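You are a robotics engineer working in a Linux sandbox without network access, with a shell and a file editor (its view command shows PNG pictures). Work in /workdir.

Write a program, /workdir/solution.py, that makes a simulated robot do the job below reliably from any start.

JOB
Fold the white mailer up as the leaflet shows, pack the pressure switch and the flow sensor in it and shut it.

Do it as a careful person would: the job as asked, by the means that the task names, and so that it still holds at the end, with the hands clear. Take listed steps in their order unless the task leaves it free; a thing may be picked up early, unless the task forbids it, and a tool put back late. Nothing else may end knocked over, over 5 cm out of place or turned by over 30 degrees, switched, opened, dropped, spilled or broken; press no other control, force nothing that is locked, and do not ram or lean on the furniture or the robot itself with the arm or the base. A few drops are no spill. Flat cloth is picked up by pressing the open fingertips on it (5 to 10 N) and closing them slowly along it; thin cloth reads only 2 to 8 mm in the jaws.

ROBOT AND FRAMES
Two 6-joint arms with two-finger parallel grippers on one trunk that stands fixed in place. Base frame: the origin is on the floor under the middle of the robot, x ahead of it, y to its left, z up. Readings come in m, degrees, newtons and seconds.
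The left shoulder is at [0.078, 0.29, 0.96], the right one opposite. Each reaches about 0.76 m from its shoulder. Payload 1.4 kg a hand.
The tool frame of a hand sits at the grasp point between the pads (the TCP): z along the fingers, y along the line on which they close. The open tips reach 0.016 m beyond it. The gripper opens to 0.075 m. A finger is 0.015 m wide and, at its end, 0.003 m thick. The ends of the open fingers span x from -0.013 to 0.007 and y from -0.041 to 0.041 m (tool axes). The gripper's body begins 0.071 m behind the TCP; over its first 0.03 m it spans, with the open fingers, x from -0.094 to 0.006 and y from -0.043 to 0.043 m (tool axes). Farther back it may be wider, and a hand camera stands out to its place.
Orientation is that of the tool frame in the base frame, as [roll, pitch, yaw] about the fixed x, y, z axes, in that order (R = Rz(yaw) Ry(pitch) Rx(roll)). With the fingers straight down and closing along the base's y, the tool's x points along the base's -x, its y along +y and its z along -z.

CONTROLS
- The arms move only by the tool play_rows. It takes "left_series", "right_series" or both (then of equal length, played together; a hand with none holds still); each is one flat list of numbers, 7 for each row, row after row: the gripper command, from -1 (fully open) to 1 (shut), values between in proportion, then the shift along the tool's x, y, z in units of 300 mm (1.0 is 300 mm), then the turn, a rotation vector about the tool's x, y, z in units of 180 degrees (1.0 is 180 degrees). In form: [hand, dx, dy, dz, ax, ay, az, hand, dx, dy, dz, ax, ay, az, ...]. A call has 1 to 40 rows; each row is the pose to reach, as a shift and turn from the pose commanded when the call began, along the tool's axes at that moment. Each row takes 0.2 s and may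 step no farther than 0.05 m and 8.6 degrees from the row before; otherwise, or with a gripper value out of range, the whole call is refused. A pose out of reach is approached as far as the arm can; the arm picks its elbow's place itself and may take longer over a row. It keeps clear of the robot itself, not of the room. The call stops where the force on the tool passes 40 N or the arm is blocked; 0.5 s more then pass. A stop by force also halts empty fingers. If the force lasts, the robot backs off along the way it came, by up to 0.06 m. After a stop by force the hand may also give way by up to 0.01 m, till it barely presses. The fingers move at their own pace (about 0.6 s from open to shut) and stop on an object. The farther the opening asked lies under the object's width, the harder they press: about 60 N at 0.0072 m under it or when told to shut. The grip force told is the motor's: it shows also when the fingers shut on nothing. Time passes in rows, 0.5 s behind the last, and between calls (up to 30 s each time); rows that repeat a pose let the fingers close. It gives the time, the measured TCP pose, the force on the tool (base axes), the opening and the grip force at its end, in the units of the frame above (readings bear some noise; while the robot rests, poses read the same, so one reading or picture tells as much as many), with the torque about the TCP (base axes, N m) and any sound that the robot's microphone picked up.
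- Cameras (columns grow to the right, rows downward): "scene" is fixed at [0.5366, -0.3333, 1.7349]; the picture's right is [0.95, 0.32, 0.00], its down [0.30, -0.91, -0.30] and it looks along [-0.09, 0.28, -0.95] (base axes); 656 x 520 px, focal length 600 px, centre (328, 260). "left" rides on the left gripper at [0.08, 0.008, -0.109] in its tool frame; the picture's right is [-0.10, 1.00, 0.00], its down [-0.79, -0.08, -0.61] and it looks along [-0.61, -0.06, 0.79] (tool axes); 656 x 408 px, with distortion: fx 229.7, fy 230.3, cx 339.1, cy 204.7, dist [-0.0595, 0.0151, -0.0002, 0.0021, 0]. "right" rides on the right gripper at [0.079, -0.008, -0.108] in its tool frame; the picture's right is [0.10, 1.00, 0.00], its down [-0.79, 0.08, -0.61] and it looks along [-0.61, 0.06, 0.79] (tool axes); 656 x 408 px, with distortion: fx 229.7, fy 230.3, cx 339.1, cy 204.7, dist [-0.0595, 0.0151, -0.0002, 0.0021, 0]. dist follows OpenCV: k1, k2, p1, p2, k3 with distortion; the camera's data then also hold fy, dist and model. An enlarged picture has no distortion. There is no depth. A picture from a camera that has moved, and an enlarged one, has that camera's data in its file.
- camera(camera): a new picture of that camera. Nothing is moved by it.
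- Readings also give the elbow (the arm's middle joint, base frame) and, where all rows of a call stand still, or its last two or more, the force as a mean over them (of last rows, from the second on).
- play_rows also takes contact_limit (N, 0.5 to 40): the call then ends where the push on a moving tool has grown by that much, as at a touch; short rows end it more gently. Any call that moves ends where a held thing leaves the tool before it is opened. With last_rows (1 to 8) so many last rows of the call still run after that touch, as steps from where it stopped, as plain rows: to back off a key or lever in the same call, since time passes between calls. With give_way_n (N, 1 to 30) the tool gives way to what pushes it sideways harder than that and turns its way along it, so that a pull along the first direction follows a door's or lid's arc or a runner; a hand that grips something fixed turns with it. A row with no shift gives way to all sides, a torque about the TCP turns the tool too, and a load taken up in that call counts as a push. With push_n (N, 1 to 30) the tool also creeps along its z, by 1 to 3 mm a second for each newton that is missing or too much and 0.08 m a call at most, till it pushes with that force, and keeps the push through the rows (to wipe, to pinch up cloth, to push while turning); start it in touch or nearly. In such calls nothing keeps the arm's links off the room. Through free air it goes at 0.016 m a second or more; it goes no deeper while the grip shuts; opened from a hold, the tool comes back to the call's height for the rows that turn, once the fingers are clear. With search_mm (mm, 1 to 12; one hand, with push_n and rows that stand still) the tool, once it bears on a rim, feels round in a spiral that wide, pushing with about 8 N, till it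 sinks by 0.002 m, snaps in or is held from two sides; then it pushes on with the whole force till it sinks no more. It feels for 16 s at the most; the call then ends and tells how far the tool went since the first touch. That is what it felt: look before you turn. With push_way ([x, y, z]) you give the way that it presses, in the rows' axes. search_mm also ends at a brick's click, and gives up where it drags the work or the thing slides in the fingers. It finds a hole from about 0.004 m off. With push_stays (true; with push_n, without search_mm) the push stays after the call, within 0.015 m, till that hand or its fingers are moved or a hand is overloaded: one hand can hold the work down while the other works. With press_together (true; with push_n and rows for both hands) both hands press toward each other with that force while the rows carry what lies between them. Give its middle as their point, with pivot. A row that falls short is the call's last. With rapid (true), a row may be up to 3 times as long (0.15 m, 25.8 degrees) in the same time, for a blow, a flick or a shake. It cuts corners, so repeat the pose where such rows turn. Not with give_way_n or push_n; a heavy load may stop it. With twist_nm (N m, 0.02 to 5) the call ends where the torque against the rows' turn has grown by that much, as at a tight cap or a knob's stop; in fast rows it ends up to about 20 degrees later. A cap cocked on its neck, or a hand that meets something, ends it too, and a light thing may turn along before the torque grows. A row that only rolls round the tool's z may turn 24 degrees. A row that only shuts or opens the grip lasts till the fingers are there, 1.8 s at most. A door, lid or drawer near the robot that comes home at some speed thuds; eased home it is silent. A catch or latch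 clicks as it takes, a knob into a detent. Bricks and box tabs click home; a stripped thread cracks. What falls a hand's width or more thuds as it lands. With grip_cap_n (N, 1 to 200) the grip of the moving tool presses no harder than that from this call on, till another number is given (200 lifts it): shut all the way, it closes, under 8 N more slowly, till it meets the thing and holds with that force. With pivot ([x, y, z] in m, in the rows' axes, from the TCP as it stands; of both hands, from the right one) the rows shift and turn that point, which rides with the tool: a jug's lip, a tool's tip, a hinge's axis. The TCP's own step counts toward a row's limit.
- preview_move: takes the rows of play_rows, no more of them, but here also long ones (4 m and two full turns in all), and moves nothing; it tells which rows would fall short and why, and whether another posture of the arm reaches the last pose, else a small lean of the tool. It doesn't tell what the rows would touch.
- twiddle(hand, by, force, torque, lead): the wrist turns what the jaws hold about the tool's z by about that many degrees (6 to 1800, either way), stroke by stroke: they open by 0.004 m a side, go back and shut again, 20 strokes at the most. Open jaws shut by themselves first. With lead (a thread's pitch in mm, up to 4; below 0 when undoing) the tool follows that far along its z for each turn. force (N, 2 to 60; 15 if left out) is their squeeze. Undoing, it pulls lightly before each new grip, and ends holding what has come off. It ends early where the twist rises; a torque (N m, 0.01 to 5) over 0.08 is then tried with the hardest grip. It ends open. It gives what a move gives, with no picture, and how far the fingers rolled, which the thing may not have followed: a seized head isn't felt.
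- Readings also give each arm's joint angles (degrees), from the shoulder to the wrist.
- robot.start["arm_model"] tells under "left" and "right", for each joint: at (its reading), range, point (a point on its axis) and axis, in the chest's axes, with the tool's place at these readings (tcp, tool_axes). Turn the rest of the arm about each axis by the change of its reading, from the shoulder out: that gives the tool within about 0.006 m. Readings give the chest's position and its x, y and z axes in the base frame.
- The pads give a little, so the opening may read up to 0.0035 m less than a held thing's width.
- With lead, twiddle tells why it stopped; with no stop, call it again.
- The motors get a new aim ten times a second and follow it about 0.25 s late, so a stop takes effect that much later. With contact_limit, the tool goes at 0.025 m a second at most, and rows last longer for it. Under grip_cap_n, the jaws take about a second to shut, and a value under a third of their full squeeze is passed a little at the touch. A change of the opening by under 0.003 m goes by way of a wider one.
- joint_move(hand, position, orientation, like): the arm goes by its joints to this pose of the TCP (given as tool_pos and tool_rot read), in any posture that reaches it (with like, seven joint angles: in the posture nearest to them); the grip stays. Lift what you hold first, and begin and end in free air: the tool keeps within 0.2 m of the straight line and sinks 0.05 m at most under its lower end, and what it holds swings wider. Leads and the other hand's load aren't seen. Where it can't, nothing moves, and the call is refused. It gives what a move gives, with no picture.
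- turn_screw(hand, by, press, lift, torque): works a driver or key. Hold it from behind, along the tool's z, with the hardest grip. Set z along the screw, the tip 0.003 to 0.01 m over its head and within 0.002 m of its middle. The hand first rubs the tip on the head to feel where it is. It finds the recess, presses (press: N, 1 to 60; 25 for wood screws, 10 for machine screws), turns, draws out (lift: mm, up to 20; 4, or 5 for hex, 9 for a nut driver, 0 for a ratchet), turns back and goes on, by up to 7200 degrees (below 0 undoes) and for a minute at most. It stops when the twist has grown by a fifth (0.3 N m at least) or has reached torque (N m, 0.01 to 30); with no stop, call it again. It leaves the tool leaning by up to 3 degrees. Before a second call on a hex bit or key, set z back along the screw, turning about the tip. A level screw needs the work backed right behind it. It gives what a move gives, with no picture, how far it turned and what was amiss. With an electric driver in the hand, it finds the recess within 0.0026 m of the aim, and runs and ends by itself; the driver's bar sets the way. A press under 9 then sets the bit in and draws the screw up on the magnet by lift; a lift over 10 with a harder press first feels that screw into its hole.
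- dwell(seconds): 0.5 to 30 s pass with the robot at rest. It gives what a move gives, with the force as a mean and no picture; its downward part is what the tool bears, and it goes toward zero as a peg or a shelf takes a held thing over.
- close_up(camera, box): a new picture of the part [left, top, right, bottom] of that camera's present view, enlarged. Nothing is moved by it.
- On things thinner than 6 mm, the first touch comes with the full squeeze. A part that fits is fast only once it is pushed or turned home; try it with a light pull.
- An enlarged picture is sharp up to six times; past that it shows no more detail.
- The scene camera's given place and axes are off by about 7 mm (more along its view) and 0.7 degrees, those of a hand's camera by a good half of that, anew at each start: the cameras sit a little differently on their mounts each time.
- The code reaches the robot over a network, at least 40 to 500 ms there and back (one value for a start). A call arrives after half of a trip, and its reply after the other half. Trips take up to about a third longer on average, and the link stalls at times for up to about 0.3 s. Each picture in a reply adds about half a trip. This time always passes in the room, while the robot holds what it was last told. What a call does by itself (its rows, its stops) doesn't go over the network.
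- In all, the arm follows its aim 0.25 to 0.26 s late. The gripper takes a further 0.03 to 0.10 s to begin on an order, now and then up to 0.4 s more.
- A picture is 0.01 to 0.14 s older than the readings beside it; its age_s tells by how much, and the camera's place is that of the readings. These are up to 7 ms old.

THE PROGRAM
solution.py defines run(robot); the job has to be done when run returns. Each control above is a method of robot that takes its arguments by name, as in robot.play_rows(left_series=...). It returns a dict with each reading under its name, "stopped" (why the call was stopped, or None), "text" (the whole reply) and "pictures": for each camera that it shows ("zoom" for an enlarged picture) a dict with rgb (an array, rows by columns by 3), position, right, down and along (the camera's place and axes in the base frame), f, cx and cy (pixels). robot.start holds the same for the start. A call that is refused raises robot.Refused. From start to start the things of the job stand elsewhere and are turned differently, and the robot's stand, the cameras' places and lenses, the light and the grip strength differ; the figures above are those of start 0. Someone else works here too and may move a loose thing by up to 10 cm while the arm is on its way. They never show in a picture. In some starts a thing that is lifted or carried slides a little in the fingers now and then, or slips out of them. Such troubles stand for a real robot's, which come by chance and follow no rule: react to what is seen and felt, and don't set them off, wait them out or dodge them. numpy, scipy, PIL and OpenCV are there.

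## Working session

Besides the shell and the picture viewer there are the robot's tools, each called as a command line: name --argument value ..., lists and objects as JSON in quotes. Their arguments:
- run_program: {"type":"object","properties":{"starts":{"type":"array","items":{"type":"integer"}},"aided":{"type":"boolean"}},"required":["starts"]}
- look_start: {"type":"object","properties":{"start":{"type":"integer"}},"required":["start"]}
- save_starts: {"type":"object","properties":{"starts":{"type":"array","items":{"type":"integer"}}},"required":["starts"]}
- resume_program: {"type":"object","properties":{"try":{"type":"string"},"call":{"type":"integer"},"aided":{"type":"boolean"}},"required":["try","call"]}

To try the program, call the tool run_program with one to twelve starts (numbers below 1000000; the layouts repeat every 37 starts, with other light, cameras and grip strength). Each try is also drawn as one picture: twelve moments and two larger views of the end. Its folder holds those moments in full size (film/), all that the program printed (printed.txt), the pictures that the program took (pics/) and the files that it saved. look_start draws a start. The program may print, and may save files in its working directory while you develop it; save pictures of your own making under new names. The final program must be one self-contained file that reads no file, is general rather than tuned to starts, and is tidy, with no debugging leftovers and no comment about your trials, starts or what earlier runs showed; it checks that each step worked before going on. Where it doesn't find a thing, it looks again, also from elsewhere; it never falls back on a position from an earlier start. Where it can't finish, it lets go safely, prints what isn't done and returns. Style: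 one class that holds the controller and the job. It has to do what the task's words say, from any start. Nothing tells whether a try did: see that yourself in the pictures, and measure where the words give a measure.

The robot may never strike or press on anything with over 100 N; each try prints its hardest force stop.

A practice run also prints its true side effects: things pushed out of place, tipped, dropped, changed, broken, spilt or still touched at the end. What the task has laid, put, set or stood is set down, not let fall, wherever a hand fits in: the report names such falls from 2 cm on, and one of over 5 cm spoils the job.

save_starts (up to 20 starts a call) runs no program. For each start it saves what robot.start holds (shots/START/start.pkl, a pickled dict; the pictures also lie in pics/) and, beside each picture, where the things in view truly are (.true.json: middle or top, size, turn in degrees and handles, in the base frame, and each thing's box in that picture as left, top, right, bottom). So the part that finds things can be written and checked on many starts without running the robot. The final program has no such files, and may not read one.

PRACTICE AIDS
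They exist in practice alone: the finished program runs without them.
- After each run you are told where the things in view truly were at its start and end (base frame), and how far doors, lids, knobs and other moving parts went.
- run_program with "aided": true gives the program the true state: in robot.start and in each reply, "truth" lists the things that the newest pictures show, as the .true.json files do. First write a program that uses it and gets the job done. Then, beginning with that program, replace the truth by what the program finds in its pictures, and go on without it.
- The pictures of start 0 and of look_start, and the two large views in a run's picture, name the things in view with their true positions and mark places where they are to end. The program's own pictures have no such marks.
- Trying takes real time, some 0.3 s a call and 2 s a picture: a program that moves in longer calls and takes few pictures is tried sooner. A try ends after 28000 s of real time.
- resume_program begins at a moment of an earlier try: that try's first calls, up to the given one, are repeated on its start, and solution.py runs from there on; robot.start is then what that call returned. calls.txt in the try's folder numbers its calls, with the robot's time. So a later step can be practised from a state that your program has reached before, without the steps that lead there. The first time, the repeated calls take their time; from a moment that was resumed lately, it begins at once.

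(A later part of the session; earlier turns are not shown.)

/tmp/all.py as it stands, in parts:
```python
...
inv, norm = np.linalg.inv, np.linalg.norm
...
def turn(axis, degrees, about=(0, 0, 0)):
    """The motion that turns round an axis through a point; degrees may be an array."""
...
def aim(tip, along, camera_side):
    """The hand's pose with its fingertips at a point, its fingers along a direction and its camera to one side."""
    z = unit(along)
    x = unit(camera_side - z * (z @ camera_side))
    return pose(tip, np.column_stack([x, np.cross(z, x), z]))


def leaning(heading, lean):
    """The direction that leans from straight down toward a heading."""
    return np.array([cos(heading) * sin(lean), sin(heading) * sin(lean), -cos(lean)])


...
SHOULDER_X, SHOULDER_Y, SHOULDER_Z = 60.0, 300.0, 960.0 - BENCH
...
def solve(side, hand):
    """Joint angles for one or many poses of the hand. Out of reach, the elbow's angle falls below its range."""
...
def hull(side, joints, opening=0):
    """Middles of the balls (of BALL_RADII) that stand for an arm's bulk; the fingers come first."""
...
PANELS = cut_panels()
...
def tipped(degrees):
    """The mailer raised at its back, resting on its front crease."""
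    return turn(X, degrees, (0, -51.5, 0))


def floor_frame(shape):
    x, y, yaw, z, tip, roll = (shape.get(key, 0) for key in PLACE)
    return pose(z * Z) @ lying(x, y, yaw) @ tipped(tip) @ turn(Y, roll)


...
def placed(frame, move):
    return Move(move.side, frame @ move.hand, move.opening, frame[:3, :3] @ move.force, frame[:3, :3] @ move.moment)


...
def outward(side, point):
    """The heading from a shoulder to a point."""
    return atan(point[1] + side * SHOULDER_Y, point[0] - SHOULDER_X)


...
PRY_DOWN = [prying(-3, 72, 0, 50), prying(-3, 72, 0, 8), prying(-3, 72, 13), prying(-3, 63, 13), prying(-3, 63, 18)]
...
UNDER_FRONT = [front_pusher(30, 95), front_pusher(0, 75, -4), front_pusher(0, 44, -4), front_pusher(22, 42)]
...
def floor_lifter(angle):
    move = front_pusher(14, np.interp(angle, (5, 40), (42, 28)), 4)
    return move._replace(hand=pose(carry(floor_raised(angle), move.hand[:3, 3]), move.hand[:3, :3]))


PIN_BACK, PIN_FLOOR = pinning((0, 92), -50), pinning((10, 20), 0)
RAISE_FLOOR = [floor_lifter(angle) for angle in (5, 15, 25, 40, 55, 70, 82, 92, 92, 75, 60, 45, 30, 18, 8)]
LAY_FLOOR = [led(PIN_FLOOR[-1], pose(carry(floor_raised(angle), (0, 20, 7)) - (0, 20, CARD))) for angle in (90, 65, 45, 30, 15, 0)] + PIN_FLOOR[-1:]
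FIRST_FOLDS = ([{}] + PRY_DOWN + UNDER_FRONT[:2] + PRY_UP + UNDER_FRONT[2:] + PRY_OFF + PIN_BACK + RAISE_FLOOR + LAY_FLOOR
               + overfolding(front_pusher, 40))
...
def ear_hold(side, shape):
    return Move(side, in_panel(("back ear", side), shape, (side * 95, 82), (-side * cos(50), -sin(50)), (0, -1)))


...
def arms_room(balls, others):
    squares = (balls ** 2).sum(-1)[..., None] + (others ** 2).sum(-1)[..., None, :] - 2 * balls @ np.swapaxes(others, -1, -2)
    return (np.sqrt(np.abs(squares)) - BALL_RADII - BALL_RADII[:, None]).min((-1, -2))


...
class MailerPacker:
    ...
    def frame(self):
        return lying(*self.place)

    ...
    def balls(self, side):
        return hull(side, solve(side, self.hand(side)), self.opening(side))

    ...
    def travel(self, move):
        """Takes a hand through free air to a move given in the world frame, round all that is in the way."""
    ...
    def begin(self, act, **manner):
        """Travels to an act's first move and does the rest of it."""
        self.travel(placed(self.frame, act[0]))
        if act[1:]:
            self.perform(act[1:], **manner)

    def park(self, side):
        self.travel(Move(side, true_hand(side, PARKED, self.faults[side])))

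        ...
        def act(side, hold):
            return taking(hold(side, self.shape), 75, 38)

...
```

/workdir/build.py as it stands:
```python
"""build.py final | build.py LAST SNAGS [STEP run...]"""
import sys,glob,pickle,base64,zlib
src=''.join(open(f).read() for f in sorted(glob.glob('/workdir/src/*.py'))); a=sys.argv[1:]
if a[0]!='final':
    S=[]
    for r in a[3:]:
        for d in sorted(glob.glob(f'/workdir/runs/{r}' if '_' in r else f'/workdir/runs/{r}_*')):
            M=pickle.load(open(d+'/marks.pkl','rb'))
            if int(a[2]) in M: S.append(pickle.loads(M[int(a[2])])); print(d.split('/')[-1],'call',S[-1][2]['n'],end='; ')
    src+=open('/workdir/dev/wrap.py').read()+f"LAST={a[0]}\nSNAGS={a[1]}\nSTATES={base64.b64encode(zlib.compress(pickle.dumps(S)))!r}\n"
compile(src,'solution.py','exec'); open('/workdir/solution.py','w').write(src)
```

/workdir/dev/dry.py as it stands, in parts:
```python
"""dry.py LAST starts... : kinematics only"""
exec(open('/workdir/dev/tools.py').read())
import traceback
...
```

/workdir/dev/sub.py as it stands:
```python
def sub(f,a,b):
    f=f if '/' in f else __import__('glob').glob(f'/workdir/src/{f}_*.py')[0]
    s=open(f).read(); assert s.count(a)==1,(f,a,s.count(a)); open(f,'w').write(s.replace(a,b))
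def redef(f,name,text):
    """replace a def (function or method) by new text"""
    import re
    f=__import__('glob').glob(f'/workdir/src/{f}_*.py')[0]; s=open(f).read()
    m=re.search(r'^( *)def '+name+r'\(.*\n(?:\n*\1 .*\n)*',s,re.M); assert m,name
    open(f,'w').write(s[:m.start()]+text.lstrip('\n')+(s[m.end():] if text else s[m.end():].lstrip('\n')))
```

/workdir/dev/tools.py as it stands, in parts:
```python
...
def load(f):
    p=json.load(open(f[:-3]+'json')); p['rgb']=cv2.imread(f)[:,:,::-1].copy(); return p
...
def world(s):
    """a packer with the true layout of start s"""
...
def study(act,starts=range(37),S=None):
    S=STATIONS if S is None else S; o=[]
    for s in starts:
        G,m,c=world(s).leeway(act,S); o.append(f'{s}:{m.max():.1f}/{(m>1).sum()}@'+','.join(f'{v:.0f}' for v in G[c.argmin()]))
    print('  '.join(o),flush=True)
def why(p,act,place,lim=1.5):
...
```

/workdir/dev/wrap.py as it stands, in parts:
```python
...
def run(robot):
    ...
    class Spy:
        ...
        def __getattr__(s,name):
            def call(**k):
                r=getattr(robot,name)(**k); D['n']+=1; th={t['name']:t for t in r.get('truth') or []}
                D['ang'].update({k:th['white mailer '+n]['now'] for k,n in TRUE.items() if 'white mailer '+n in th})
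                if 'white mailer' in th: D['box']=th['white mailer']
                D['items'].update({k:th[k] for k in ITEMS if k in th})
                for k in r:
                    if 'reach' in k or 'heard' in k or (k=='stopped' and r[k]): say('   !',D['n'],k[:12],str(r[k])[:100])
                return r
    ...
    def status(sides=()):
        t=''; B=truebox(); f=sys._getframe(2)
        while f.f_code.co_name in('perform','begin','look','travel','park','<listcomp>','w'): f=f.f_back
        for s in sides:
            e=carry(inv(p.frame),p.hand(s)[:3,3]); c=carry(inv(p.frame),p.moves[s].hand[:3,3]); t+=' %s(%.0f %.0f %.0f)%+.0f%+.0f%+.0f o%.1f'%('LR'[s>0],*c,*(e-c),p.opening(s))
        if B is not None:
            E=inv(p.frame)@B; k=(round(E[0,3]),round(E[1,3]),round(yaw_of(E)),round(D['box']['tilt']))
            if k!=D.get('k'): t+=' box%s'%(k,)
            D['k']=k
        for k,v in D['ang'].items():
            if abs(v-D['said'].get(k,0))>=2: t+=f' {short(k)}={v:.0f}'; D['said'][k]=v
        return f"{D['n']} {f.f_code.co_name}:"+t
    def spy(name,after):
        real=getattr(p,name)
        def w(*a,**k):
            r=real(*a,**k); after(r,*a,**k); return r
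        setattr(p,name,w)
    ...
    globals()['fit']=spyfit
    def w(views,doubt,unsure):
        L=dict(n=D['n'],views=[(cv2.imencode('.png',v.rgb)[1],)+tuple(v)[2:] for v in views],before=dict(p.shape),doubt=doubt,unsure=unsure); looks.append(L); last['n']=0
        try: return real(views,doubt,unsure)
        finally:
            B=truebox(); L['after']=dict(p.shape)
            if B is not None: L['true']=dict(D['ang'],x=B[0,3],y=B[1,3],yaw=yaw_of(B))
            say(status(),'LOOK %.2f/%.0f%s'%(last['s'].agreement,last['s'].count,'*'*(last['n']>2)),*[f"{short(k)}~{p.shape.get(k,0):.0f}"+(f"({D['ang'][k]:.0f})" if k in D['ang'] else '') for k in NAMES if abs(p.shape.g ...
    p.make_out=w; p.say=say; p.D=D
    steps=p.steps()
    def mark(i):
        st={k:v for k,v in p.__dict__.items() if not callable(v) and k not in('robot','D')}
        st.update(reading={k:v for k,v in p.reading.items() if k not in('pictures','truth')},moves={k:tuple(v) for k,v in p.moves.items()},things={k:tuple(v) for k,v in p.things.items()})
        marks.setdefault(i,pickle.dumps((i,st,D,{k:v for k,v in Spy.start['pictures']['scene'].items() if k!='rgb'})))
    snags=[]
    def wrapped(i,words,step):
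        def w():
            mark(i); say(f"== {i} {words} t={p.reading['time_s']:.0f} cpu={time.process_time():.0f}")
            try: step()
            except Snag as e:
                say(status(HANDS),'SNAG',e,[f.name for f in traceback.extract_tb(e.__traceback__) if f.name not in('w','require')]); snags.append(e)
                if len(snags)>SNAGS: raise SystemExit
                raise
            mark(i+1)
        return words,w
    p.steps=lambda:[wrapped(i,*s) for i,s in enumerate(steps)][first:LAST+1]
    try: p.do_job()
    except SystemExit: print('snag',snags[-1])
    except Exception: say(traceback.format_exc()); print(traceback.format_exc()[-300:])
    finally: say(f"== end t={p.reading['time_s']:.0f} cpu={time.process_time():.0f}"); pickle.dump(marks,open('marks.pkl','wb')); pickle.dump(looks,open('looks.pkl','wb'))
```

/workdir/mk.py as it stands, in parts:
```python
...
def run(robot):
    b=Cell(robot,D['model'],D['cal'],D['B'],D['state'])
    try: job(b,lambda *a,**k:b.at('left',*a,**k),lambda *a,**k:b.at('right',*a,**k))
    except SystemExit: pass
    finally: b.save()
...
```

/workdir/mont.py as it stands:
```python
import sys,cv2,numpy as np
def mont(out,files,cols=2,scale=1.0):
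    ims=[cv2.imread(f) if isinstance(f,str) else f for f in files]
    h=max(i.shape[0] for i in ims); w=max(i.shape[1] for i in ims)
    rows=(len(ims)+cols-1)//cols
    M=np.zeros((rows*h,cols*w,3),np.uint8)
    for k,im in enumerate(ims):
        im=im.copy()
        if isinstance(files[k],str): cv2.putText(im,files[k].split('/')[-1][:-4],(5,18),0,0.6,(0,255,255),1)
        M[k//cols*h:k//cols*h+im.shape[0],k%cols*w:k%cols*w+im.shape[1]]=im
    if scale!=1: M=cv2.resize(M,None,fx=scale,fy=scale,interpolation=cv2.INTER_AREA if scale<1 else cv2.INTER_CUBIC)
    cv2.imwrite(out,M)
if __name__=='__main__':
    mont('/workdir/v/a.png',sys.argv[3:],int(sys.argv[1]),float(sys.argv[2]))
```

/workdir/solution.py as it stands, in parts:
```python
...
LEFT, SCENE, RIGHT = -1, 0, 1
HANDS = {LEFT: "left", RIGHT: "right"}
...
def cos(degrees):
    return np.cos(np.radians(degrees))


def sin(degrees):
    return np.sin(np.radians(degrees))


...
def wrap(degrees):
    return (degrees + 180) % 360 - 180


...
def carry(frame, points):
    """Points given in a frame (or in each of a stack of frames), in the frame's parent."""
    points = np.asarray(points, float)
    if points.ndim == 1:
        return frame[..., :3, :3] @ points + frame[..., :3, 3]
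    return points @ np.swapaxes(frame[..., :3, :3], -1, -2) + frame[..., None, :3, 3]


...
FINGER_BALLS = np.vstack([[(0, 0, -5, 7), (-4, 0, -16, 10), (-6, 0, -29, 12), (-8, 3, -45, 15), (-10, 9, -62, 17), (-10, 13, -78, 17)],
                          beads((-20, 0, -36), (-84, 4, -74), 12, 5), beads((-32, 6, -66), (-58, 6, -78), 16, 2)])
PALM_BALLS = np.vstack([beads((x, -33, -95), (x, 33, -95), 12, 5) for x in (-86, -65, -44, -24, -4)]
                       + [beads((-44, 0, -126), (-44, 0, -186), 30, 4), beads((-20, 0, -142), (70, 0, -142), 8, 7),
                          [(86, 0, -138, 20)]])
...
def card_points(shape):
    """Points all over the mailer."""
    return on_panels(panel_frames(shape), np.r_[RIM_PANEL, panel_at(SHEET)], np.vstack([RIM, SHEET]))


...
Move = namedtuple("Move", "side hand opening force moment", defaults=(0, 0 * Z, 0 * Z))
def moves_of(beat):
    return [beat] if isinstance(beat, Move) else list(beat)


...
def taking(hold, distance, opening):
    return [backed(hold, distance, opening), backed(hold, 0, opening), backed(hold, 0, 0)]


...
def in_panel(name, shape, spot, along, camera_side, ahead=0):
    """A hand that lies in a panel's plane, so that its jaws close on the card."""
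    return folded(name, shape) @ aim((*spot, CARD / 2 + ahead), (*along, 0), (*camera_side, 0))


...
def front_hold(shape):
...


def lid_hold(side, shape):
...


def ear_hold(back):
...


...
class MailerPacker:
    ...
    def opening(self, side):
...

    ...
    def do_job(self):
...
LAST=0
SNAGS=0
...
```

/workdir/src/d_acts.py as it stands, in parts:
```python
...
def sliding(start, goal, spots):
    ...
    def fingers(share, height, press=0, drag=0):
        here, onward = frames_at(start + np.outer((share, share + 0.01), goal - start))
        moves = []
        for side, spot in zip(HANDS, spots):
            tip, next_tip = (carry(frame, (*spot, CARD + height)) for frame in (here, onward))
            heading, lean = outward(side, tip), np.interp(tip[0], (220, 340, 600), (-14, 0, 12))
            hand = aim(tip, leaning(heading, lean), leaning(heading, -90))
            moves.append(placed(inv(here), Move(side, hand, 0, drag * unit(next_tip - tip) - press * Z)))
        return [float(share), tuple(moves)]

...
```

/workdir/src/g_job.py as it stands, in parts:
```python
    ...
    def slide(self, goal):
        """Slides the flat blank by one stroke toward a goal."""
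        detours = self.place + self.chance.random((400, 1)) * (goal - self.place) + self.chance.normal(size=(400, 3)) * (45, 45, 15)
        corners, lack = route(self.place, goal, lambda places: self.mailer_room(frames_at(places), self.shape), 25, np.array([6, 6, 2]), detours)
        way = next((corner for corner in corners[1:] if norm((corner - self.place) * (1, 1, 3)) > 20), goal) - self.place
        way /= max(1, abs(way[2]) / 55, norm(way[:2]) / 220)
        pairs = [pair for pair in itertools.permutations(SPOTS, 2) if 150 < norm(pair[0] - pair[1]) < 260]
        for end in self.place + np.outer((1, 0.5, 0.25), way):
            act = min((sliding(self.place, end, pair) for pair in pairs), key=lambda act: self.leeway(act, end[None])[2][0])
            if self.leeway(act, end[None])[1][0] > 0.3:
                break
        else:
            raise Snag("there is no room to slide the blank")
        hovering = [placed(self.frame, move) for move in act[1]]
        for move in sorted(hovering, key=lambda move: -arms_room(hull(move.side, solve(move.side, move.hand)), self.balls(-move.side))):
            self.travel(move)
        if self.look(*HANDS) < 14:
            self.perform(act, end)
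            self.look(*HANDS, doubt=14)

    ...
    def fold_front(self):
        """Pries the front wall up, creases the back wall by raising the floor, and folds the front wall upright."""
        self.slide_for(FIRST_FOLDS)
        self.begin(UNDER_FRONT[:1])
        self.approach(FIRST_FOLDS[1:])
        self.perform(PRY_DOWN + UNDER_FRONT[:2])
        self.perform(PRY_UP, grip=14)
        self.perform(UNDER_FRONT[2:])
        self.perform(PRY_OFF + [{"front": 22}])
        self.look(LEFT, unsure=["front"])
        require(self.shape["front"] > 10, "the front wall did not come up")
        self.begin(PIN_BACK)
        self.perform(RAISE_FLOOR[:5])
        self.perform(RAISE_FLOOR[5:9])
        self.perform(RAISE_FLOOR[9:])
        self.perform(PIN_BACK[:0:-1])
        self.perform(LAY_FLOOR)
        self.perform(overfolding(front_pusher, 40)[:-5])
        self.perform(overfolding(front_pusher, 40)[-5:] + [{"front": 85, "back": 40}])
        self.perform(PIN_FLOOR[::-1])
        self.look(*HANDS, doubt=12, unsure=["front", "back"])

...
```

```bash
cd /workdir && python3 - <<'E'
exec(open('dev/sub.py').read())
sub('d','''            heading, lean = outward(side, tip), np.interp(tip[0], (220, 340, 600), (-14, 0, 12))
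            hand = aim(tip, leaning(heading, lean), leaning(heading, -90))
''','''            heading, reach = outward(side, tip), norm(tip[:2] - (SHOULDER_X, -side * SHOULDER_Y))
            hand = aim(tip, leaning(heading, np.interp(reach, (180, 300, 420, 620), (-14, 0, 6, 42))), leaning(heading, -90))
''')
E
time python3 dev/dry.py 2
```

```text
0 0.5@350,28,-22 s |1 2.8@350,16,-38 2.2@420,16,-90 |2 t=91 n=31 pics=19 cpu=10
1 0.5@350,-32,-26 s s |1 2.8@350,-20,-38 2.4@450,-8,-70 |2 t=103 n=35 pics=25 cpu=12
2 0.5@360,100,-26 s |1 1.8@420,40,-90 |2 t=82 n=26 pics=17 cpu=8
3 0.5@390,28,-14 s |1 3.4@440,40,-22 3.1@480,52,-26 |2 t=93 n=31 pics=19 cpu=10
4 0.5@330,148,-22 |1 2.4@340,208,-30 1.7@520,172,-18 |2 t=79 n=28 pics=13 cpu=7
5 0.5@420,40,-42 |1 2.9@400,40,-42 2.4@460,40,-82 |2 t=81 n=28 pics=13 cpu=6
6 0.5@370,4,-10 s |1 2.9@430,52,-22 3.2@470,64,-30 |2 t=93 n=31 pics=19 cpu=11
7 0.5@360,16,-26 s |1 2.9@360,28,-38 2.5@420,-20,-90 |2 t=92 n=31 pics=19 cpu=11
8 0.5@350,64,-22 s |1 2.7@370,64,-34 2.2@440,52,-86 |2 t=91 n=31 pics=19 cpu=11
9 0.5@360,172,-26 s 0.5@350,208,-18 |1 2.7@360,196,-30 3.2@500,148,-26 |2 t=94 n=31 pics=19 cpu=11
10 0.5@360,64,-26 s |1 2.9@360,64,-38 2.6@450,76,-34 |2 t=92 n=31 pics=19 cpu=10
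11 0.5@340,100,-14 s s |1 2.9@340,124,-38 1.6@470,136,-30 |2 t=102 n=34 pics=25 cpu=13
12 0.5@420,124,-46 s |1 2.5@480,76,-78 |2 t=82 n=26 pics=17 cpu=9
13 0.5@410,100,-30 |1 2.6@480,64,-78 |2 t=69 n=23 pics=11 cpu=6
14 0.5@390,-8,-34 s |1 2.2@430,28,-38 |2 t=81 n=26 pics=17 cpu=9
15 0.5@370,40,-26 s |1 3.0@380,52,-34 2.6@440,16,-38 |2 t=92 n=31 pics=19 cpu=10
16 0.5@350,136,-26 s s |1 2.9@340,136,-38 2.1@420,28,-90 |2 t=102 n=34 pics=25 cpu=12
17 0.3@320,160,-22 s s s |1 0.9@320,220,-26 2.1@510,148,-42 |2 t=113 n=37 pics=31 cpu=14
18 0.5@340,64,-10 s |1 1.9@330,76,-42 1.8@380,-20,-98 |2 t=95 n=31 pics=19 cpu=9
19 0.5@340,100,-2 s lack23:__init__/__init__/fold_front/slide_for/slide SNAG the right arm has no free way ['fold_front', 'slide_for', '<lambda>', 'slide', 'travel'] t=8 n=3 pics=0 cpu=3
20 0.5@460,100,-22 s |1 3.1@470,100,-30 |2 t=82 n=26 pics=17 cpu=8
21 0.5@340,124,-10 s |1 2.4@380,184,-26 2.9@530,196,-14 |2 t=90 n=31 pics=19 cpu=9
23 0.5@360,172,-26 |1 1.4@440,112,-82 |2 t=69 n=23 pics=11 cpu=5
22 0.5@350,88,-18 s |1 2.9@370,112,-34 3.4@480,100,-30 |2 t=92 n=31 pics=19 cpu=10
24 0.5@400,-44,-38 s s |1 lack8:__init__/__init__/fold_back/get_hold/take/approach 3.2@450,-92,-50 |2 t=94 n=29 pics=23 cpu=9
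25 0.5@330,124,-18 s s |1 1.5@320,220,-26 1.9@510,160,-38 |2 t=106 n=34 pics=25 cpu=12
26 0.5@380,-8,-30 s |1 lack13:__init__/__init__/fold_back/get_hold/take/approach 2.3@430,-20,-42 |2 t=80 n=26 pics=17 cpu=8
27 0.5@350,220,-26 s |1 2.9@530,208,-22 |2 t=81 n=26 pics=17 cpu=8
28 0.5@350,76,-10 s lack9:__init__/__init__/fold_front/slide_for s s |1 2.1@380,160,-26 lack11:__init__/__init__/fold_back/get_hold/take/approach 2.8@480,136,-26 |2 t=111 n=37 pics=31 cpu=15
29 0.5@350,40,-18 s |1 2.9@380,40,-34 2.5@430,4,-38 |2 t=92 n=31 pics=19 cpu=9
31 0.5@400,64,-34 s |1 2.8@440,40,-34 |2 t=82 n=26 pics=17 cpu=8
30 0.5@370,184,-30 s s |1 2.9@510,172,-22 |2 t=89 n=29 pics=23 cpu=10
32 0.5@340,148,-6 s s |1 2.4@340,208,-30 1.0@340,16,-102 |2 t=104 n=34 pics=25 cpu=12
33 0.5@340,124,-2 s s s |1 2.8@350,88,-38 lack12:__init__/__init__/fold_back/get_hold/take/approach 3.2@480,100,-30 |2 t=110 n=37 pics=31 cpu=15
34 0.5@370,76,-18 |1 1.9@320,100,-50 2.4@460,52,-82 |2 t=83 n=28 pics=13 cpu=6
35 0.5@420,172,-22 s |1 3.0@520,208,-18 |2 t=81 n=26 pics=17 cpu=8
36 0.5@360,52,-26 s |1 2.7@370,52,-34 2.7@460,100,-30 |2 t=91 n=31 pics=19 cpu=9
real	3m1.396s
user	4m36.161s
sys	1m16.301s
```

```bash
cd /workdir && python3 - <<'E'
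exec(open('dev/sub.py').read())
sub('g','''        hovering = [placed(self.frame, move) for move in act[1]]
        for move in sorted(hovering, key=lambda move: -arms_room(hull(move.side, solve(move.side, move.hand)), self.balls(-move.side))):
            self.travel(move)
''','''        self.gather(act[1])
''')
sub('f','''    def park(self, side):''','''    def gather(self, moves):
        """Takes both free hands to their moves, given in the mailer's frame."""
        def room(move):
            return arms_room(hull(move.side, solve(move.side, move.hand), move.opening), self.balls(-move.side))

        first, second = sorted((placed(self.frame, move) for move in moves), key=room, reverse=True)
        if room(first) < 20:
            self.park(second.side)
        self.travel(first)
        self.travel(second)

    def park(self, side):''')
sub('g','''        self.begin(UNDER_FRONT[:1])
''','''        self.gather((PRY_DOWN[0], UNDER_FRONT[0]))
''')
exec(open('dev/tools.py').read())
why(world(14),FIRST_FOLDS,np.array((390,-8,-34.)),2.5); print(len(FIRST_FOLDS))
E
python3 build.py 2 0
```

```text
[390.  -8. -34.] {'arms': (0.7, 6), 'Rtable': (2.1, 7)}
59
```

run_program --starts '[3,9,28]' --aided true

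```text
start 3: the program ran to its end; ended at 220 s after 101 calls; force stops 0; side effects: none; picture: runs/064_start3/film.png
truly, at the start (base frame, m): white mailer middle [0.473, -0.019, 0.741], turned 45.0 degrees; pressure switch middle [0.598, -0.169, 0.754], turned 173.0 degrees; white mailer inside top [0.47, -0.017, 0.743], turned 45.0 degrees; flow sensor middle [0.579, -0.257, 0.754], turned 163.0 degrees; mailer leaflet middle [0.592, 0.355, 0.873], turned -39.0 degrees; white mailer right lid wing middle [0.426, 0.156, 0.741], turned to 0.0 degrees (shut 90.0, open 0.0); white mailer tuck flap middle [0.31, 0.142, 0.741], turned to -0.0 degrees (shut 90.0, open 0.0); white mailer lid middle [0.362, 0.091, 0.741], turned to -0.0 degrees (shut 90.0, open 0.0); white mailer right back ear middle [0.49, 0.108, 0.741], turned to 0.0 degrees (shut 90.0, open 0.0)
truly, at the end (base frame, m): white mailer middle [0.499, 0.056, 0.741], turned -22.0 degrees; pressure switch middle [0.598, -0.174, 0.754], turned 172.0 degrees; white mailer inside top [0.5, 0.06, 0.743], turned -22.0 degrees; flow sensor middle [0.579, -0.261, 0.754], turned 162.0 degrees; white mailer left lid wing middle [0.45, 0.179, 0.838], turned to 1.2 degrees (shut 90.0, open 0.0); white mailer left back ear middle [0.428, 0.154, 0.765], turned to -1.1 degrees (shut 90.0, open 0.0); white mailer left inner wall middle [0.34, 0.122, 0.742], turned to -0.0 degrees (shut 90.0, open 0.0); white mailer left wall top middle [0.368, 0.111, 0.742], turned to 1.2 degrees (shut 90.0, open 0.0); white mailer left outer wall middle [0.396, 0.099, 0.742], turned to 0.1 degrees (shut 90.0, open 0.0); white mailer lid middle [0.535, 0.144, 0.837], turned to 1.2 degrees (shut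 90.0, open 0.0); white mailer left front ear middle [0.381, 0.039, 0.766], turned to -5.1 degrees (shut 90.0, open 0.0); white mailer back wall middle [0.523, 0.115, 0.767], turned to 64.7 degrees (shut 90.0, open 0.0); white mailer tuck flap middle [0.547, 0.172, 0.904], turned to 0.4 degrees (shut 90.0, open 0.0); white mailer front wall middle [0.476, 0.001, 0.767], turned to 72.4 degrees (shut 90.0, open 0.0); white mailer right lid wing middle [0.62, 0.109, 0.837], turned to 0.3 degrees (shut 90.0, open 0.0); mailer leaflet middle [0.592, 0.355, 0.873], turned -39.0 degrees
truly, parts that move: white mailer right lid wing turns from 90 (shut) to 0 (open) degrees: 0 at the start, 0 to 0.3 on the way, 0.3 at the end; white mailer tuck flap turns from 90 (shut) to 0 (open) degrees: -0 at the start, -0 to 0.5 on the way, 0.4 at the end; white mailer lid turns from 90 (shut) to 0 (open) degrees: -0 at the start, -1.8 to 1.2 on the way, 1.2 at the end; white mailer right back ear turns from 90 (shut) to 0 (open) degrees: 0 at the start, -1.1 to 0.3 on the way, -1.1 at the end; white mailer left lid wing turns from 90 (shut) to 0 (open) degrees: 0 at the start, -2.1 to 1.4 on the way, 1.2 at the end; white mailer back wall turns from 90 (shut) to 0 (open) degrees: -0 at the start, -0 to 90.1 on the way, 64.7 at the end; white mailer left inner wall turns from 90 (shut) to 0 (open) degrees: -0 at the start, -0 to -0 on the way, -0 at the end; white mailer left wall top turns from 90 (shut) to 0 (open) degrees: -0 at the start, -0 to 1.2 on the way, 1.2 at the end
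The mailer is folded, packed and shut.

start 9: the program ran to its end; ended at 112 s after 58 calls; force stops 1, the hardest at 40 N; side effects: mailer lid is still touched; mailer right side is still touched; picture: runs/064_start9/film.png
truly, at the start (base frame, m): white mailer middle [0.337, 0.155, 0.741], turned -79.0 degrees; pressure switch middle [0.514, -0.062, 0.754], turned -113.0 degrees; white mailer inside top [0.341, 0.156, 0.743], turned -79.0 degrees; flow sensor middle [0.593, -0.104, 0.754], turned -123.0 degrees; white mailer back wall middle [0.415, 0.17, 0.741], turned to -0.0 degrees (shut 90.0, open 0.0); white mailer left outer wall middle [0.316, 0.265, 0.741], turned to -0.0 degrees (shut 90.0, open 0.0); white mailer left back ear middle [0.394, 0.27, 0.741], turned to 0.0 degrees (shut 90.0, open 0.0); white mailer front wall middle [0.259, 0.141, 0.741], turned to 0.0 degrees (shut 90.0, open 0.0); white mailer left wall top middle [0.31, 0.295, 0.741], turned to -0.0 degrees (shut 90.0, open 0.0); white mailer left front ear middle [0.241, 0.241, 0.741], turned to -0.0 degrees (shut 90.0, open 0.0); white mailer right outer wall middle [0.357, 0.046, 0.741], turned to -0.0 degrees (shut 90.0, open 0.0); white mailer right back ear middle [0.432, 0.069, 0.741], turned to 0.0 degrees (shut 90.0, open 0.0); white mailer lid middle [0.49, 0.185, 0.741], turned to -0.0 degrees (shut 90.0, open 0.0); white mailer left inner wall middle [0.305, 0.324, 0.741], turned to -0.0 degrees (shut 90.0, open 0.0); white mailer left lid wing middle [0.474, 0.275, 0.741], turned to 0.0 degrees (shut 90.0, open 0.0); white mailer right front ear middle [0.28, 0.04, 0.741], turned to -0.0 degrees (shut 90.0, open 0.0)
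truly, at the end (base frame, m): white mailer middle [0.336, 0.18, 0.741], turned -25.0 degrees; pressure switch middle [0.514, -0.062, 0.754], turned -113.0 degrees; white mailer inside top [0.337, 0.184, 0.743], turned -25.0 degrees; flow sensor middle [0.593, -0.104, 0.754], turned -123.0 degrees; white mailer lid middle [0.402, 0.322, 0.741], turned to 0.0 degrees (shut 90.0, open 0.0); white mailer right outer wall middle [0.436, 0.133, 0.741], turned to -0.0 degrees (shut 90.0, open 0.0); white mailer right wall top middle [0.464, 0.12, 0.742], turned to 1.3 degrees (shut 90.0, open 0.0); white mailer right inner wall middle [0.491, 0.108, 0.742], turned to -0.0 degrees (shut 90.0, open 0.0); white mailer tuck flap middle [0.433, 0.389, 0.742], turned to 0.2 degrees (shut 90.0, open 0.0); white mailer right front ear middle [0.396, 0.067, 0.742], turned to 0.1 degrees (shut 90.0, open 0.0); white mailer back wall middle [0.369, 0.252, 0.741], turned to -0.0 degrees (shut 90.0, open 0.0); white mailer right back ear middle [0.461, 0.207, 0.742], turned to 0.3 degrees (shut 90.0, open 0.0); white mailer right lid wing middle [0.485, 0.284, 0.742], turned to 0.2 degrees (shut 90.0, open 0.0); white mailer left lid wing middle [0.319, 0.361, 0.742], turned to 0.2 degrees (shut 90.0, open 0.0); white mailer left back ear middle [0.276, 0.294, 0.742], turned to 0.2 degrees (shut 90.0, open 0.0); white mailer front wall middle [0.302, 0.109, 0.742], turned to 0.3 degrees (shut 90.0, open 0.0)
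truly, parts that move: white mailer back wall turns from 90 (shut) to 0 (open) degrees: -0 at the start, -0 to -0 on the way, -0 at the end; white mailer left outer wall turns from 90 (shut) to 0 (open) degrees: -0 at the start, -0 to 0.1 on the way, 0.1 at the end; white mailer left back ear turns from 90 (shut) to 0 (open) degrees: 0 at the start, 0 to 0.2 on the way, 0.2 at the end; white mailer front wall turns from 90 (shut) to 0 (open) degrees: 0 at the start, 0 to 0.3 on the way, 0.3 at the end; white mailer left wall top turns from 90 (shut) to 0 (open) degrees: -0 at the start, -0 to -0 on the way, -0 at the end; white mailer left front ear turns from 90 (shut) to 0 (open) degrees: -0 at the start, -0 to -0 on the way, -0 at the end; white mailer right outer wall turns from 90 (shut) to 0 (open) degrees: -0 at the start, -0 to -0 on the way, -0 at the end; white mailer right back ear turns from 90 (shut) to 0 (open) degrees: 0 at the start, 0 to 0.3 on the way, 0.3 at the end
snag stopped in row 20 (right hand): the force on the tool passed its limit at 40 N (the readings are from after the stop); the commanded pose is now the measured one

start 28: the program ran to its end; ended at 171 s after 94 calls; force stops 0; side effects: none; picture: runs/064_start28/film.png
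truly, at the start (base frame, m): white mailer middle [0.266, 0.04, 0.741], turned -63.0 degrees; pressure switch middle [0.55, -0.091, 0.754], turned -85.0 degrees; white mailer inside top [0.269, 0.042, 0.743], turned -63.0 degrees; flow sensor middle [0.64, -0.091, 0.754], turned -95.0 degrees; white mailer right inner wall middle [0.344, -0.113, 0.741], turned to -0.0 degrees (shut 90.0, open 0.0); white mailer right wall top middle [0.33, -0.086, 0.741], turned to -0.0 degrees (shut 90.0, open 0.0); white mailer right outer wall middle [0.316, -0.058, 0.741], turned to -0.0 degrees (shut 90.0, open 0.0); white mailer right front ear middle [0.243, -0.086, 0.741], turned to -0.0 degrees (shut 90.0, open 0.0); white mailer right back ear middle [0.381, -0.015, 0.741], turned to 0.0 degrees (shut 90.0, open 0.0); white mailer left outer wall middle [0.215, 0.139, 0.741], turned to -0.0 degrees (shut 90.0, open 0.0); white mailer back wall middle [0.336, 0.076, 0.741], turned to -0.0 degrees (shut 90.0, open 0.0); white mailer left back ear middle [0.288, 0.167, 0.741], turned to 0.0 degrees (shut 90.0, open 0.0); white mailer left wall top middle [0.201, 0.167, 0.741], turned to -0.0 degrees (shut 90.0, open 0.0); white mailer front wall middle [0.196, 0.005, 0.741], turned to 0.0 degrees (shut 90.0, open 0.0); white mailer left front ear middle [0.15, 0.096, 0.741], turned to -0.0 degrees (shut 90.0, open 0.0); white mailer left inner wall middle [0.188, 0.193, 0.741], turned to -0.0 degrees (shut 90.0, open 0.0)
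truly, at the end (base frame, m): white mailer middle [0.336, 0.089, 0.742], turned -7.0 degrees; pressure switch middle [0.55, -0.091, 0.754], turned -85.0 degrees; white mailer inside top [0.337, 0.093, 0.743], turned -7.0 degrees; flow sensor middle [0.64, -0.091, 0.754], turned -95.0 degrees; white mailer front wall middle [0.326, 0.015, 0.755], turned to 30.0 degrees (shut 90.0, open 0.0); white mailer back wall middle [0.346, 0.167, 0.746], turned to 8.5 degrees (shut 90.0, open 0.0); white mailer right front ear middle [0.428, 0.002, 0.754], turned to -1.5 degrees (shut 90.0, open 0.0); white mailer left outer wall middle [0.226, 0.104, 0.742], turned to 1.0 degrees (shut 90.0, open 0.0); white mailer left back ear middle [0.245, 0.179, 0.746], turned to 1.0 degrees (shut 90.0, open 0.0); white mailer left front ear middle [0.225, 0.029, 0.755], turned to 0.1 degrees (shut 90.0, open 0.0); white mailer left wall top middle [0.196, 0.108, 0.742], turned to -0.9 degrees (shut 90.0, open 0.0); white mailer right outer wall middle [0.446, 0.075, 0.742], turned to 0.8 degrees (shut 90.0, open 0.0); white mailer lid middle [0.356, 0.243, 0.757], turned to 0.3 degrees (shut 90.0, open 0.0); white mailer right back ear middle [0.448, 0.152, 0.745], turned to 0.4 degrees (shut 90.0, open 0.0); white mailer left lid wing middle [0.265, 0.256, 0.758], turned to 1.0 degrees (shut 90.0, open 0.0); white mailer right wall top middle [0.477, 0.071, 0.742], turned to 0.9 degrees (shut 90.0, open 0.0)
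truly, parts that move: white mailer right inner wall turns from 90 (shut) to 0 (open) degrees: -0 at the start, -0 to 0.2 on the way, 0.2 at the end; white mailer right wall top turns from 90 (shut) to 0 (open) degrees: -0 at the start, -0.2 to 1.2 on the way, 0.9 at the end; white mailer right outer wall turns from 90 (shut) to 0 (open) degrees: -0 at the start, -0.1 to 0.8 on the way, 0.8 at the end; white mailer right front ear turns from 90 (shut) to 0 (open) degrees: -0 at the start, -1.6 to 0.2 on the way, -1.5 at the end; white mailer right back ear turns from 90 (shut) to 0 (open) degrees: 0 at the start, 0 to 0.4 on the way, 0.4 at the end; white mailer left outer wall turns from 90 (shut) to 0 (open) degrees: -0 at the start, -0.5 to 1 on the way, 1 at the end; white mailer back wall turns from 90 (shut) to 0 (open) degrees: -0 at the start, -0 to 34.5 on the way, 8.5 at the end; white mailer left back ear turns from 90 (shut) to 0 (open) degrees: 0 at the start, 0 to 1.1 on the way, 1 at the end
 ear_hold)
    ~~~~~~~~~~~~~^^^^^^^^^^^^^^^^
  File "solution.py", line 1452, in get_hold
    self.take(*max(self.holds(), key=lambda option: self.fits_here(act(*option))))
               ~~~^^^^^^^^^^^^^^^^^^^^^^^^^^^^^^^^^^^^^^^^^^^^^^^^^^^^^^^^^^^^^^^
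ValueError: max() iterable argument is empty
```

```bash
cd /workdir && for f in runs/064_*/out.txt; do echo $f; grep -v "  cal" $f; done
```

```text
runs/064_start28/out.txt
== 0 find the mailer t=0 cpu=1
41 survey: box(0, 0, 0, 0) LOOK 0.96/377
== 1 fold the front wall up t=83 cpu=33
   station [340.  76. -10.] 0.5 from [259.  39. -63.]
48 slide: box(-1, -1, 0, 0) LOOK 0.95/687
49 slide: L(-0 165 83)-2+1-0 o0.0 R(170 -0 83)-0+1-3 o0.0 box(-14, -8, -9, 0)
52 slide: box(-2, -2, -1, 0) LOOK 0.94/695
   station [340.  76. -10.] 0.5 from [289.  98. -28.]
57 slide: box(-2, 0, 0, 0) LOOK 0.94/726
58 slide: L(0 165 83)-0+0-2 o0.0 R(115 0 83)-2+2-3 o0.0 box(-7, 0, -1, 0)
61 slide: box(-2, 0, 0, 0) LOOK 0.95/787
   station [340.  76.  -6.] 0.5 from [300. 106. -19.]
66 slide: box(-2, -1, 0, 0) LOOK 0.94/739
67 slide: L(0 165 83)-2+1-1 o0.0 R(115 0 83)+0+2-4 o0.0 box(-11, 7, -3, 0)
70 slide: box(-1, 0, 0, 0) LOOK 0.96/780
   station [340.  76.  -6.] 0.5 from [331.  83.  -9.]
75 approach: box(-1, -1, 0, 0) LOOK 0.89/306
76 fold_front: L(-35 -77 1)+1-2-1 o63.0 R(30 -126 6)-1-1+1 o0.0 box(-1, -2, 0, 0)
77 fold_front: L(-35 -76 14)+0+2-4 o57.3 box(0, -3, 0, 0) front=23
78 fold_front: R(30 -92 13)-2-3-3 o0.0 box(-1, -2, 0, 0)
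79 fold_front: L(-35 -77 73)-1-1-0 o75.0 box(-3, 4, 1, 2) front=10
81 fold_front: box(-1, 1, 0, 2) LOOK 0.85/262 front~15(10)
83 fold_front: L(-0 92 3)-6+2-0 o0.0 box(-1, 2, 0, 2) back=2
84 fold_front: R(30 -21 111)-2-16-20 o0.0 box(-1, 11, 1, 35) back=34 front=42
85 fold_front: R(30 59 132)+0-1+1 o0.0 box(-1, 2, 1, 8) back=8
86 fold_front: R(30 -90 27)-0+1+2 o0.0 box(-1, 1, 1, 2) back=2 front=24
87 fold_front: L(-6 99 26)-0-0+1 o0.0 box(-1, 1, 1, 0) back=8 front=30
88 fold_front: L(10 20 3)-8+4-1 o0.0
89 fold_front: R(30 -10 18)+0-3-4 o0.0
90 fold_front: R(30 -87 75)+1+0-3 o0.0
91 fold_front: L(-16 20 68)+0-0-1 o0.0
94 fold_front: box(-1, 0, 1, 0) LOOK 0.83/630
== 2 fold the back wall up t=171 cpu=45
Traceback (most recent call last):
  File "solution.py", line 1603, in run
    try: p.do_job()
         ~~~~~~~~^^
  File "solution.py", line 1508, in do_job
    step()
    ~~~~^^
  File "solution.py", line 1595, in w
    try: step()
         ~~~~^^
  File "solution.py", line 1490, in fold_back
    self.get_hold(LEFT, ear_hold)
    ~~~~~~~~~~~~~^^^^^^^^^^^^^^^^
  File "solution.py", line 1452, in get_hold
    self.take(*max(self.holds(), key=lambda option: self.fits_here(act(*option))))
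               ~~~^^^^^^^^^^^^^^^^^^^^^^^^^^^^^^^^^^^^^^^^^^^^^^^^^^^^^^^^^^^^^^^
ValueError: max() iterable argument is empty

== end t=171 cpu=46
runs/064_start3/out.txt
== 0 find the mailer t=0 cpu=0
41 survey: box(0, 0, 0, 0) LOOK 0.97/381
== 1 fold the front wall up t=92 cpu=30
   station [380.  16. -10.] 0.5 from [467. -21.  45.]
48 slide: box(-1, -1, 0, 0) LOOK 0.94/724
49 slide: L(55 130 83)-1+0-2 o0.0 R(-115 0 83)+2-0-2 o0.0 box(21, -11, 13, 0)
52 slide: box(0, -1, 1, 0) LOOK 0.96/703
   station [380.  16. -10.] 0.5 from [399.   2.   2.]
57 slide: box(0, -2, 0, 0) LOOK 0.95/573
58 slide: L(0 165 83)-2-1-2 o0.0 R(170 -0 83)-2+1-2 o0.0 box(11, -6, 6, 0)
61 slide: box(0, -3, 0, 0) LOOK 0.96/628
   station [380.  16. -10.] 0.5 from [389.  12.  -4.]
66 approach: box(1, -2, 0, 0) LOOK 0.95/418
67 fold_front: L(-35 -77 1)-2-2+1 o63.1 R(30 -126 6)+0-1-1 o0.0 box(0, -5, 1, 0)
68 fold_front: L(-35 -76 14)-3+3-3 o58.1 front=24
69 fold_front: R(30 -92 13)+0-3-5 o0.0
70 fold_front: L(-35 -77 73)-2-0-1 o74.9 box(-1, 1, 2, 2) front=11
72 fold_front: box(0, 0, 0, 2) LOOK 0.93/355
74 fold_front: L(-0 92 3)-9+4-1 o0.0 box(0, 1, 0, 3) back=2
75 fold_front: R(30 -21 111)-1-4-6 o0.0 box(0, 20, 0, 51) back=50 front=13
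76 fold_front: R(30 59 132)-1-2+0 o0.0 box(0, 53, 0, 90) back=90
77 fold_front: R(30 -90 27)-1+0+1 o0.0 box(0, 13, 0, 40) back=40 front=10
78 fold_front: L(-6 99 26)-0-3+0 o0.0 box(0, 12, 0, 39)
79 fold_front: L(10 20 3)-6+6-1 o0.0 box(0, -1, 0, 0) back=37 front=34
80 fold_front: R(30 -10 18)-3-10+6 o0.0 box(1, 1, 1, 0) feL=-14 front=142 feR=-14
81 fold_front: R(30 -87 75)-1-1-1 o0.0 feL=-5 front=73 feR=-5
82 fold_front: L(-16 20 68)-0+0-1 o0.0
85 fold_front: box(0, 1, 0, 0) LOOK 0.85/785 feL~0(-5) feR~0(-5)
== 2 fold the back wall up t=179 cpu=40
88 approach: box(-2, -1, 1, 0) LOOK 0.86/448 feL~0(-5) feR~0(-5)
89 take: R(45 -60 30)-1-0+1 o2.4 box(-2, -1, 0, 0)
   station [430.  40. -22.] 3.0 from [390.  14.  -1.]
91 bring: R(45 -60 30)-5-0+2 o2.4 box(-7, 0, 1, 1)
94 approach: box(1, 1, -1, 1) LOOK 0.89/603 feL~0(-5) feR~0(-5)
95 take: L(-95 76 20)+3+3+4 o1.9 box(11, -6, -3, 0)
96 leave: R(50 -83 102)+0+1-3 o32.4 box(10, -10, -3, 0)
   station [470.  64. -30.] 3.2 from [423.  42. -20.]
98 fold_back: L(-95 54 32)+10+3+7 o1.9 box(25, 8, 4, 0) back=87 wingL=-2 beL=-4
99 leave: L(-143 58 89)+1+1-0 o31.9 box(25, 3, 8, 0) back=65 wingL=1 beL=-1
101 fold_back: box(0, -3, 0, 0) LOOK 0.88/652 feL~0(-5) feR~0(-5)
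== end t=219 cpu=47
runs/064_start9/out.txt
== 0 find the mailer t=0 cpu=0
41 survey: box(0, 0, 0, 0) LOOK 0.97/381
== 1 fold the front wall up t=83 cpu=32
   station [360. 172. -26.] 0.5 from [338. 154. -79.]
48 slide: box(0, -2, 0, 0) LOOK 0.96/721
49 slide: L(-55 130 83)+0-2-1 o0.0 R(115 0 83)+0-1-3 o0.0 box(-3, 3, -6, 0)
52 slide: box(0, -1, -1, 0) LOOK 0.93/707
   station [350. 172. -22.] 0.5 from [323. 186. -35.]
57 slide: box(-2, 0, 0, 0) LOOK 0.92/609
   ! 58 stopped stopped in row 20 (right hand): the force on the tool passed its limit at 40 N (the readings are fro
58 do_job: L(-13 165 6)+0+0+0 o0.0 R(134 21 7)+0+0+0 o0.4 box(14, 3, 10, 0) SNAG stopped in row 20 (right hand): the force on the tool passed its limit at 40 N (the readings are from after the stop); the commanded pose is now the measured one ['fold_front', 'slide_for', 'slide', 'perform', 'go', 'play']
== end t=112 cpu=38
```

```bash
cd /workdir && python3 - <<'E'
exec(open('dev/sub.py').read())
W='dev/wrap.py'
sub(W,"o%.1f'%('LR'[s>0],*c,*(e-c),p.opening(s))","o%.1f F%.0f'%('LR'[s>0],*c,*(e-c),p.opening(s),norm(p.reading[HANDS[s]+'_ft_force']))")
sub(W,"r=real(*a,**k); after(r,*a,**k); return r","r=real(*a,**k); after(r,*a,**k); mark(None); return r")
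sub(W,"    p.make_out=w;","    spy('look',lambda *a,**k:0)\n    p.make_out=w;")
sub(W,"""        marks.setdefault(i,pickle.dumps((i,st,D,{k:v for k,v in Spy.start['pictures']['scene'].items() if k!='rgb'})))
""","""        b=pickle.dumps((i or 0,st,D,{k:v for k,v in Spy.start['pictures']['scene'].items() if k!='rgb'}))
        if i is None: marks[f"c{D['n']}"]=b
        else: marks.setdefault(i,b)
""")
sub(W,"    try: p.do_job()\n","    try: exec(SNIP,{**globals(),'p':p,'say':say}) if SNIP else p.do_job()\n    except Snag as e: say(status(HANDS),'SNAG',e)\n")
sub(W,"say(traceback.format_exc()); print(traceback.format_exc()[-300:])","say(traceback.format_exc()[-500:])")
sub(W,"except SystemExit: print('snag',snags[-1])","except SystemExit: pass")
sub(W,"str(r[k])[:100])","str(r[k])[:60])")
sub(W,"say(status(HANDS),'SNAG',e,[","say(status(HANDS),'SNAG',str(e)[:70],[")
open('build.py','w').write('''"""build.py final | build.py LAST SNAGS [STEP run...] | build.py snippet.py run:call..."""
import sys,glob,pickle,base64,zlib
src=''.join(open(f).read() for f in sorted(glob.glob('/workdir/src/*.py'))); a=sys.argv[1:]; S=[]; snip=''
def marks(r): return [(d.split('/')[-1],pickle.load(open(d+'/marks.pkl','rb'))) for d in sorted(glob.glob(f'/workdir/runs/{r}' if '_' in r else f'/workdir/runs/{r}_*'))]
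if a[0].endswith('.py'):
    snip=open(a[0]).read(); compile(snip,'snip','exec')
    for r,c in (x.split(':') for x in a[1:]): S.append(pickle.loads(marks(r)[0][1]['c'+c]))
    a=[0,0]
if a[0]!='final':
    for r in a[3:]:
        for d,M in marks(r):
            if int(a[2]) in M: S.append(pickle.loads(M[int(a[2])])); print(d,'call',S[-1][2]['n'],end='; ')
    src+=open('/workdir/dev/wrap.py').read()+f"SNIP={snip!r}\\nLAST={a[0]}\\nSNAGS={a[1]}\\nSTATES={base64.b64encode(zlib.compress(pickle.dumps(S)))!r}\\n"
compile(src,'solution.py','exec'); open('/workdir/solution.py','w').write(src)
''')
open('dev/tools.py','a').write('''def clear(act,shape,name=''):
    """least room of palm/camera balls from the card and bench, and of fingers from the bench"""
    shape=dict(shape); o=[]
    for i,b in enumerate(act):
        if isinstance(b,dict): shape.update(b)
        elif not isinstance(b,float):
            T=cKDTree(card_points(shape))
            for m in moves_of(b):
                B=carry(m.hand,PALM_BALLS[:,:3]); d=T.query(B)[0]-PALM_BALLS[:,3]-1.5; f=FINGER_BALLS[:,:3]+m.opening/2*Y; f=carry(m.hand,np.vstack([f[1:],f[1:]*(1,-1,1)]))
                o.append((d.min(),(B[:,2]-PALM_BALLS[:,3]).min(),(f[:,2]-np.tile(FINGER_BALLS[1:,3],2)).min(),i))
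    o=np.array(o); print(name,*[f'{n} {o[:,k].min():.0f}@{o[o[:,k].argmin(),3]:.0f}' for k,n in enumerate(('card','bench','fingers'))])
''')
exec(open('dev/tools.py').read())
for b in (25,37,80):
    clear(taking(ear_hold(LEFT,{'back':b}),75,38),{'back':b,'front':80},f'ear{b}')
    clear(taking(Move(LEFT, in_panel(("back ear", LEFT), {'back':b}, (-97, 84), (cos(42), -sin(42)), (0, -1))),75,30),{'back':b,'front':80},f'old{b}')
clear(taking(lid_hold(LEFT,{'back':75}),75,38),{'back':75,'front':80},'lid')
clear(taking(front_hold(RIGHT,{'front':75}),75,38),{'back':75,'front':75},'front')
clear(taking(front_hold(LEFT,{'front':85}),75,38),{'back':85,'front':85},'front')
E
grep -n "^5[5-8]" runs/064_start9/calls.txt | cut -c1-250
```

```text
ear25 card -8@1 bench 4@1 fingers -7@1
old25 card 1@1 bench 1@1 fingers -3@1
ear37 card -8@1 bench 27@1 fingers 4@1
old37 card 1@1 bench 18@1 fingers 7@1
ear80 card -8@1 bench 61@1 fingers 33@1
old80 card 1@1 bench 42@1 fingers 34@1
lid card 24@1 bench 95@1 fingers 103@1
front card 56@1 bench 102@1 fingers 31@1
front card 56@1 bench 111@1 fingers 36@1
55:55 107.3 s camera
56:56 107.4 s camera
57:57 107.7 s close_up
58:58 112.4 s play_rows
```

```bash
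cd /workdir && python3 - <<'E'
exec(open('dev/sub.py').read())
redef('a','tipped','')
sub('a','tipped(tip)','turn(X, tip, PANELS["back"].hinge)')
sub('d','(side * 95, 82), (-side * cos(50), -sin(50))','(side * 99, 84), (-side * cos(40), -sin(40))')
sub('d','''RAISE_FLOOR = [floor_lifter(angle) for angle in (5, 15, 25, 40, 55, 70, 82, 92, 92, 75, 60, 45, 30, 18, 8)]''','''RAISE_FLOOR = [beat for angle in (5, 15, 25, 40, 55, 70, 82, 92, 92, 75, 60, 45, 30, 18, 8)
               for beat in ({"back": angle, "tip": -angle}, floor_lifter(angle))] + [{"back": 38, "tip": 0}]''')
sub('d','np.interp(angle, (5, 40), (42, 28))','np.interp(angle, (15, 55), (42, 30))')
E
cat > t5.py <<'E'
exec(open('/workdir/dev/tools.py').read())
study(FIRST_FOLDS,[int(a) for a in sys.argv[1:]])
E
python3 t5.py $(seq 0 18) & python3 t5.py $(seq 19 36); wait
```

```text
19:0.5/0@350,-20,-34  20:0.5/0@430,124,-30  21:0.5/0@380,112,-2  22:0.5/0@390,76,-26  23:0.5/0@390,160,-10  24:0.5/0@400,-56,-42  25:-0.3/0@370,64,-22  26:0.5/0@390,-32,-34  27:0.5/0@360,220,-34  28:0.5/0@380,64,-10  29:0.5/0@400,28,-2  30:0.5/0@380,160,-30  31:0.5/0@410,28,-34  32:0.5/0@370,136,2  33:0.5/0@360,28,-26  34:0.5/0@410,124,-10  35:0.5/0@400,148,-34  36:0.5/0@410,52,-10
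0:0.5/0@360,40,-34  1:0.5/0@360,-8,-34  2:0.5/0@400,88,-2  3:0.5/0@390,16,-14  4:-0.0/0@340,136,-30  5:0.5/0@400,40,-30  6:0.5/0@390,28,-10  7:0.5/0@370,28,-34  8:0.5/0@390,64,-30  9:0.5/0@370,160,-22  10:0.5/0@410,40,-10  11:0.5/0@370,76,-18  12:0.5/0@410,196,-26  13:0.5/0@410,136,-26  14:0.5/0@390,-8,-30  15:0.5/0@400,-20,-34  16:0.5/0@390,136,-6  17:-0.4/0@350,88,-26  18:0.5/0@380,64,-2
```

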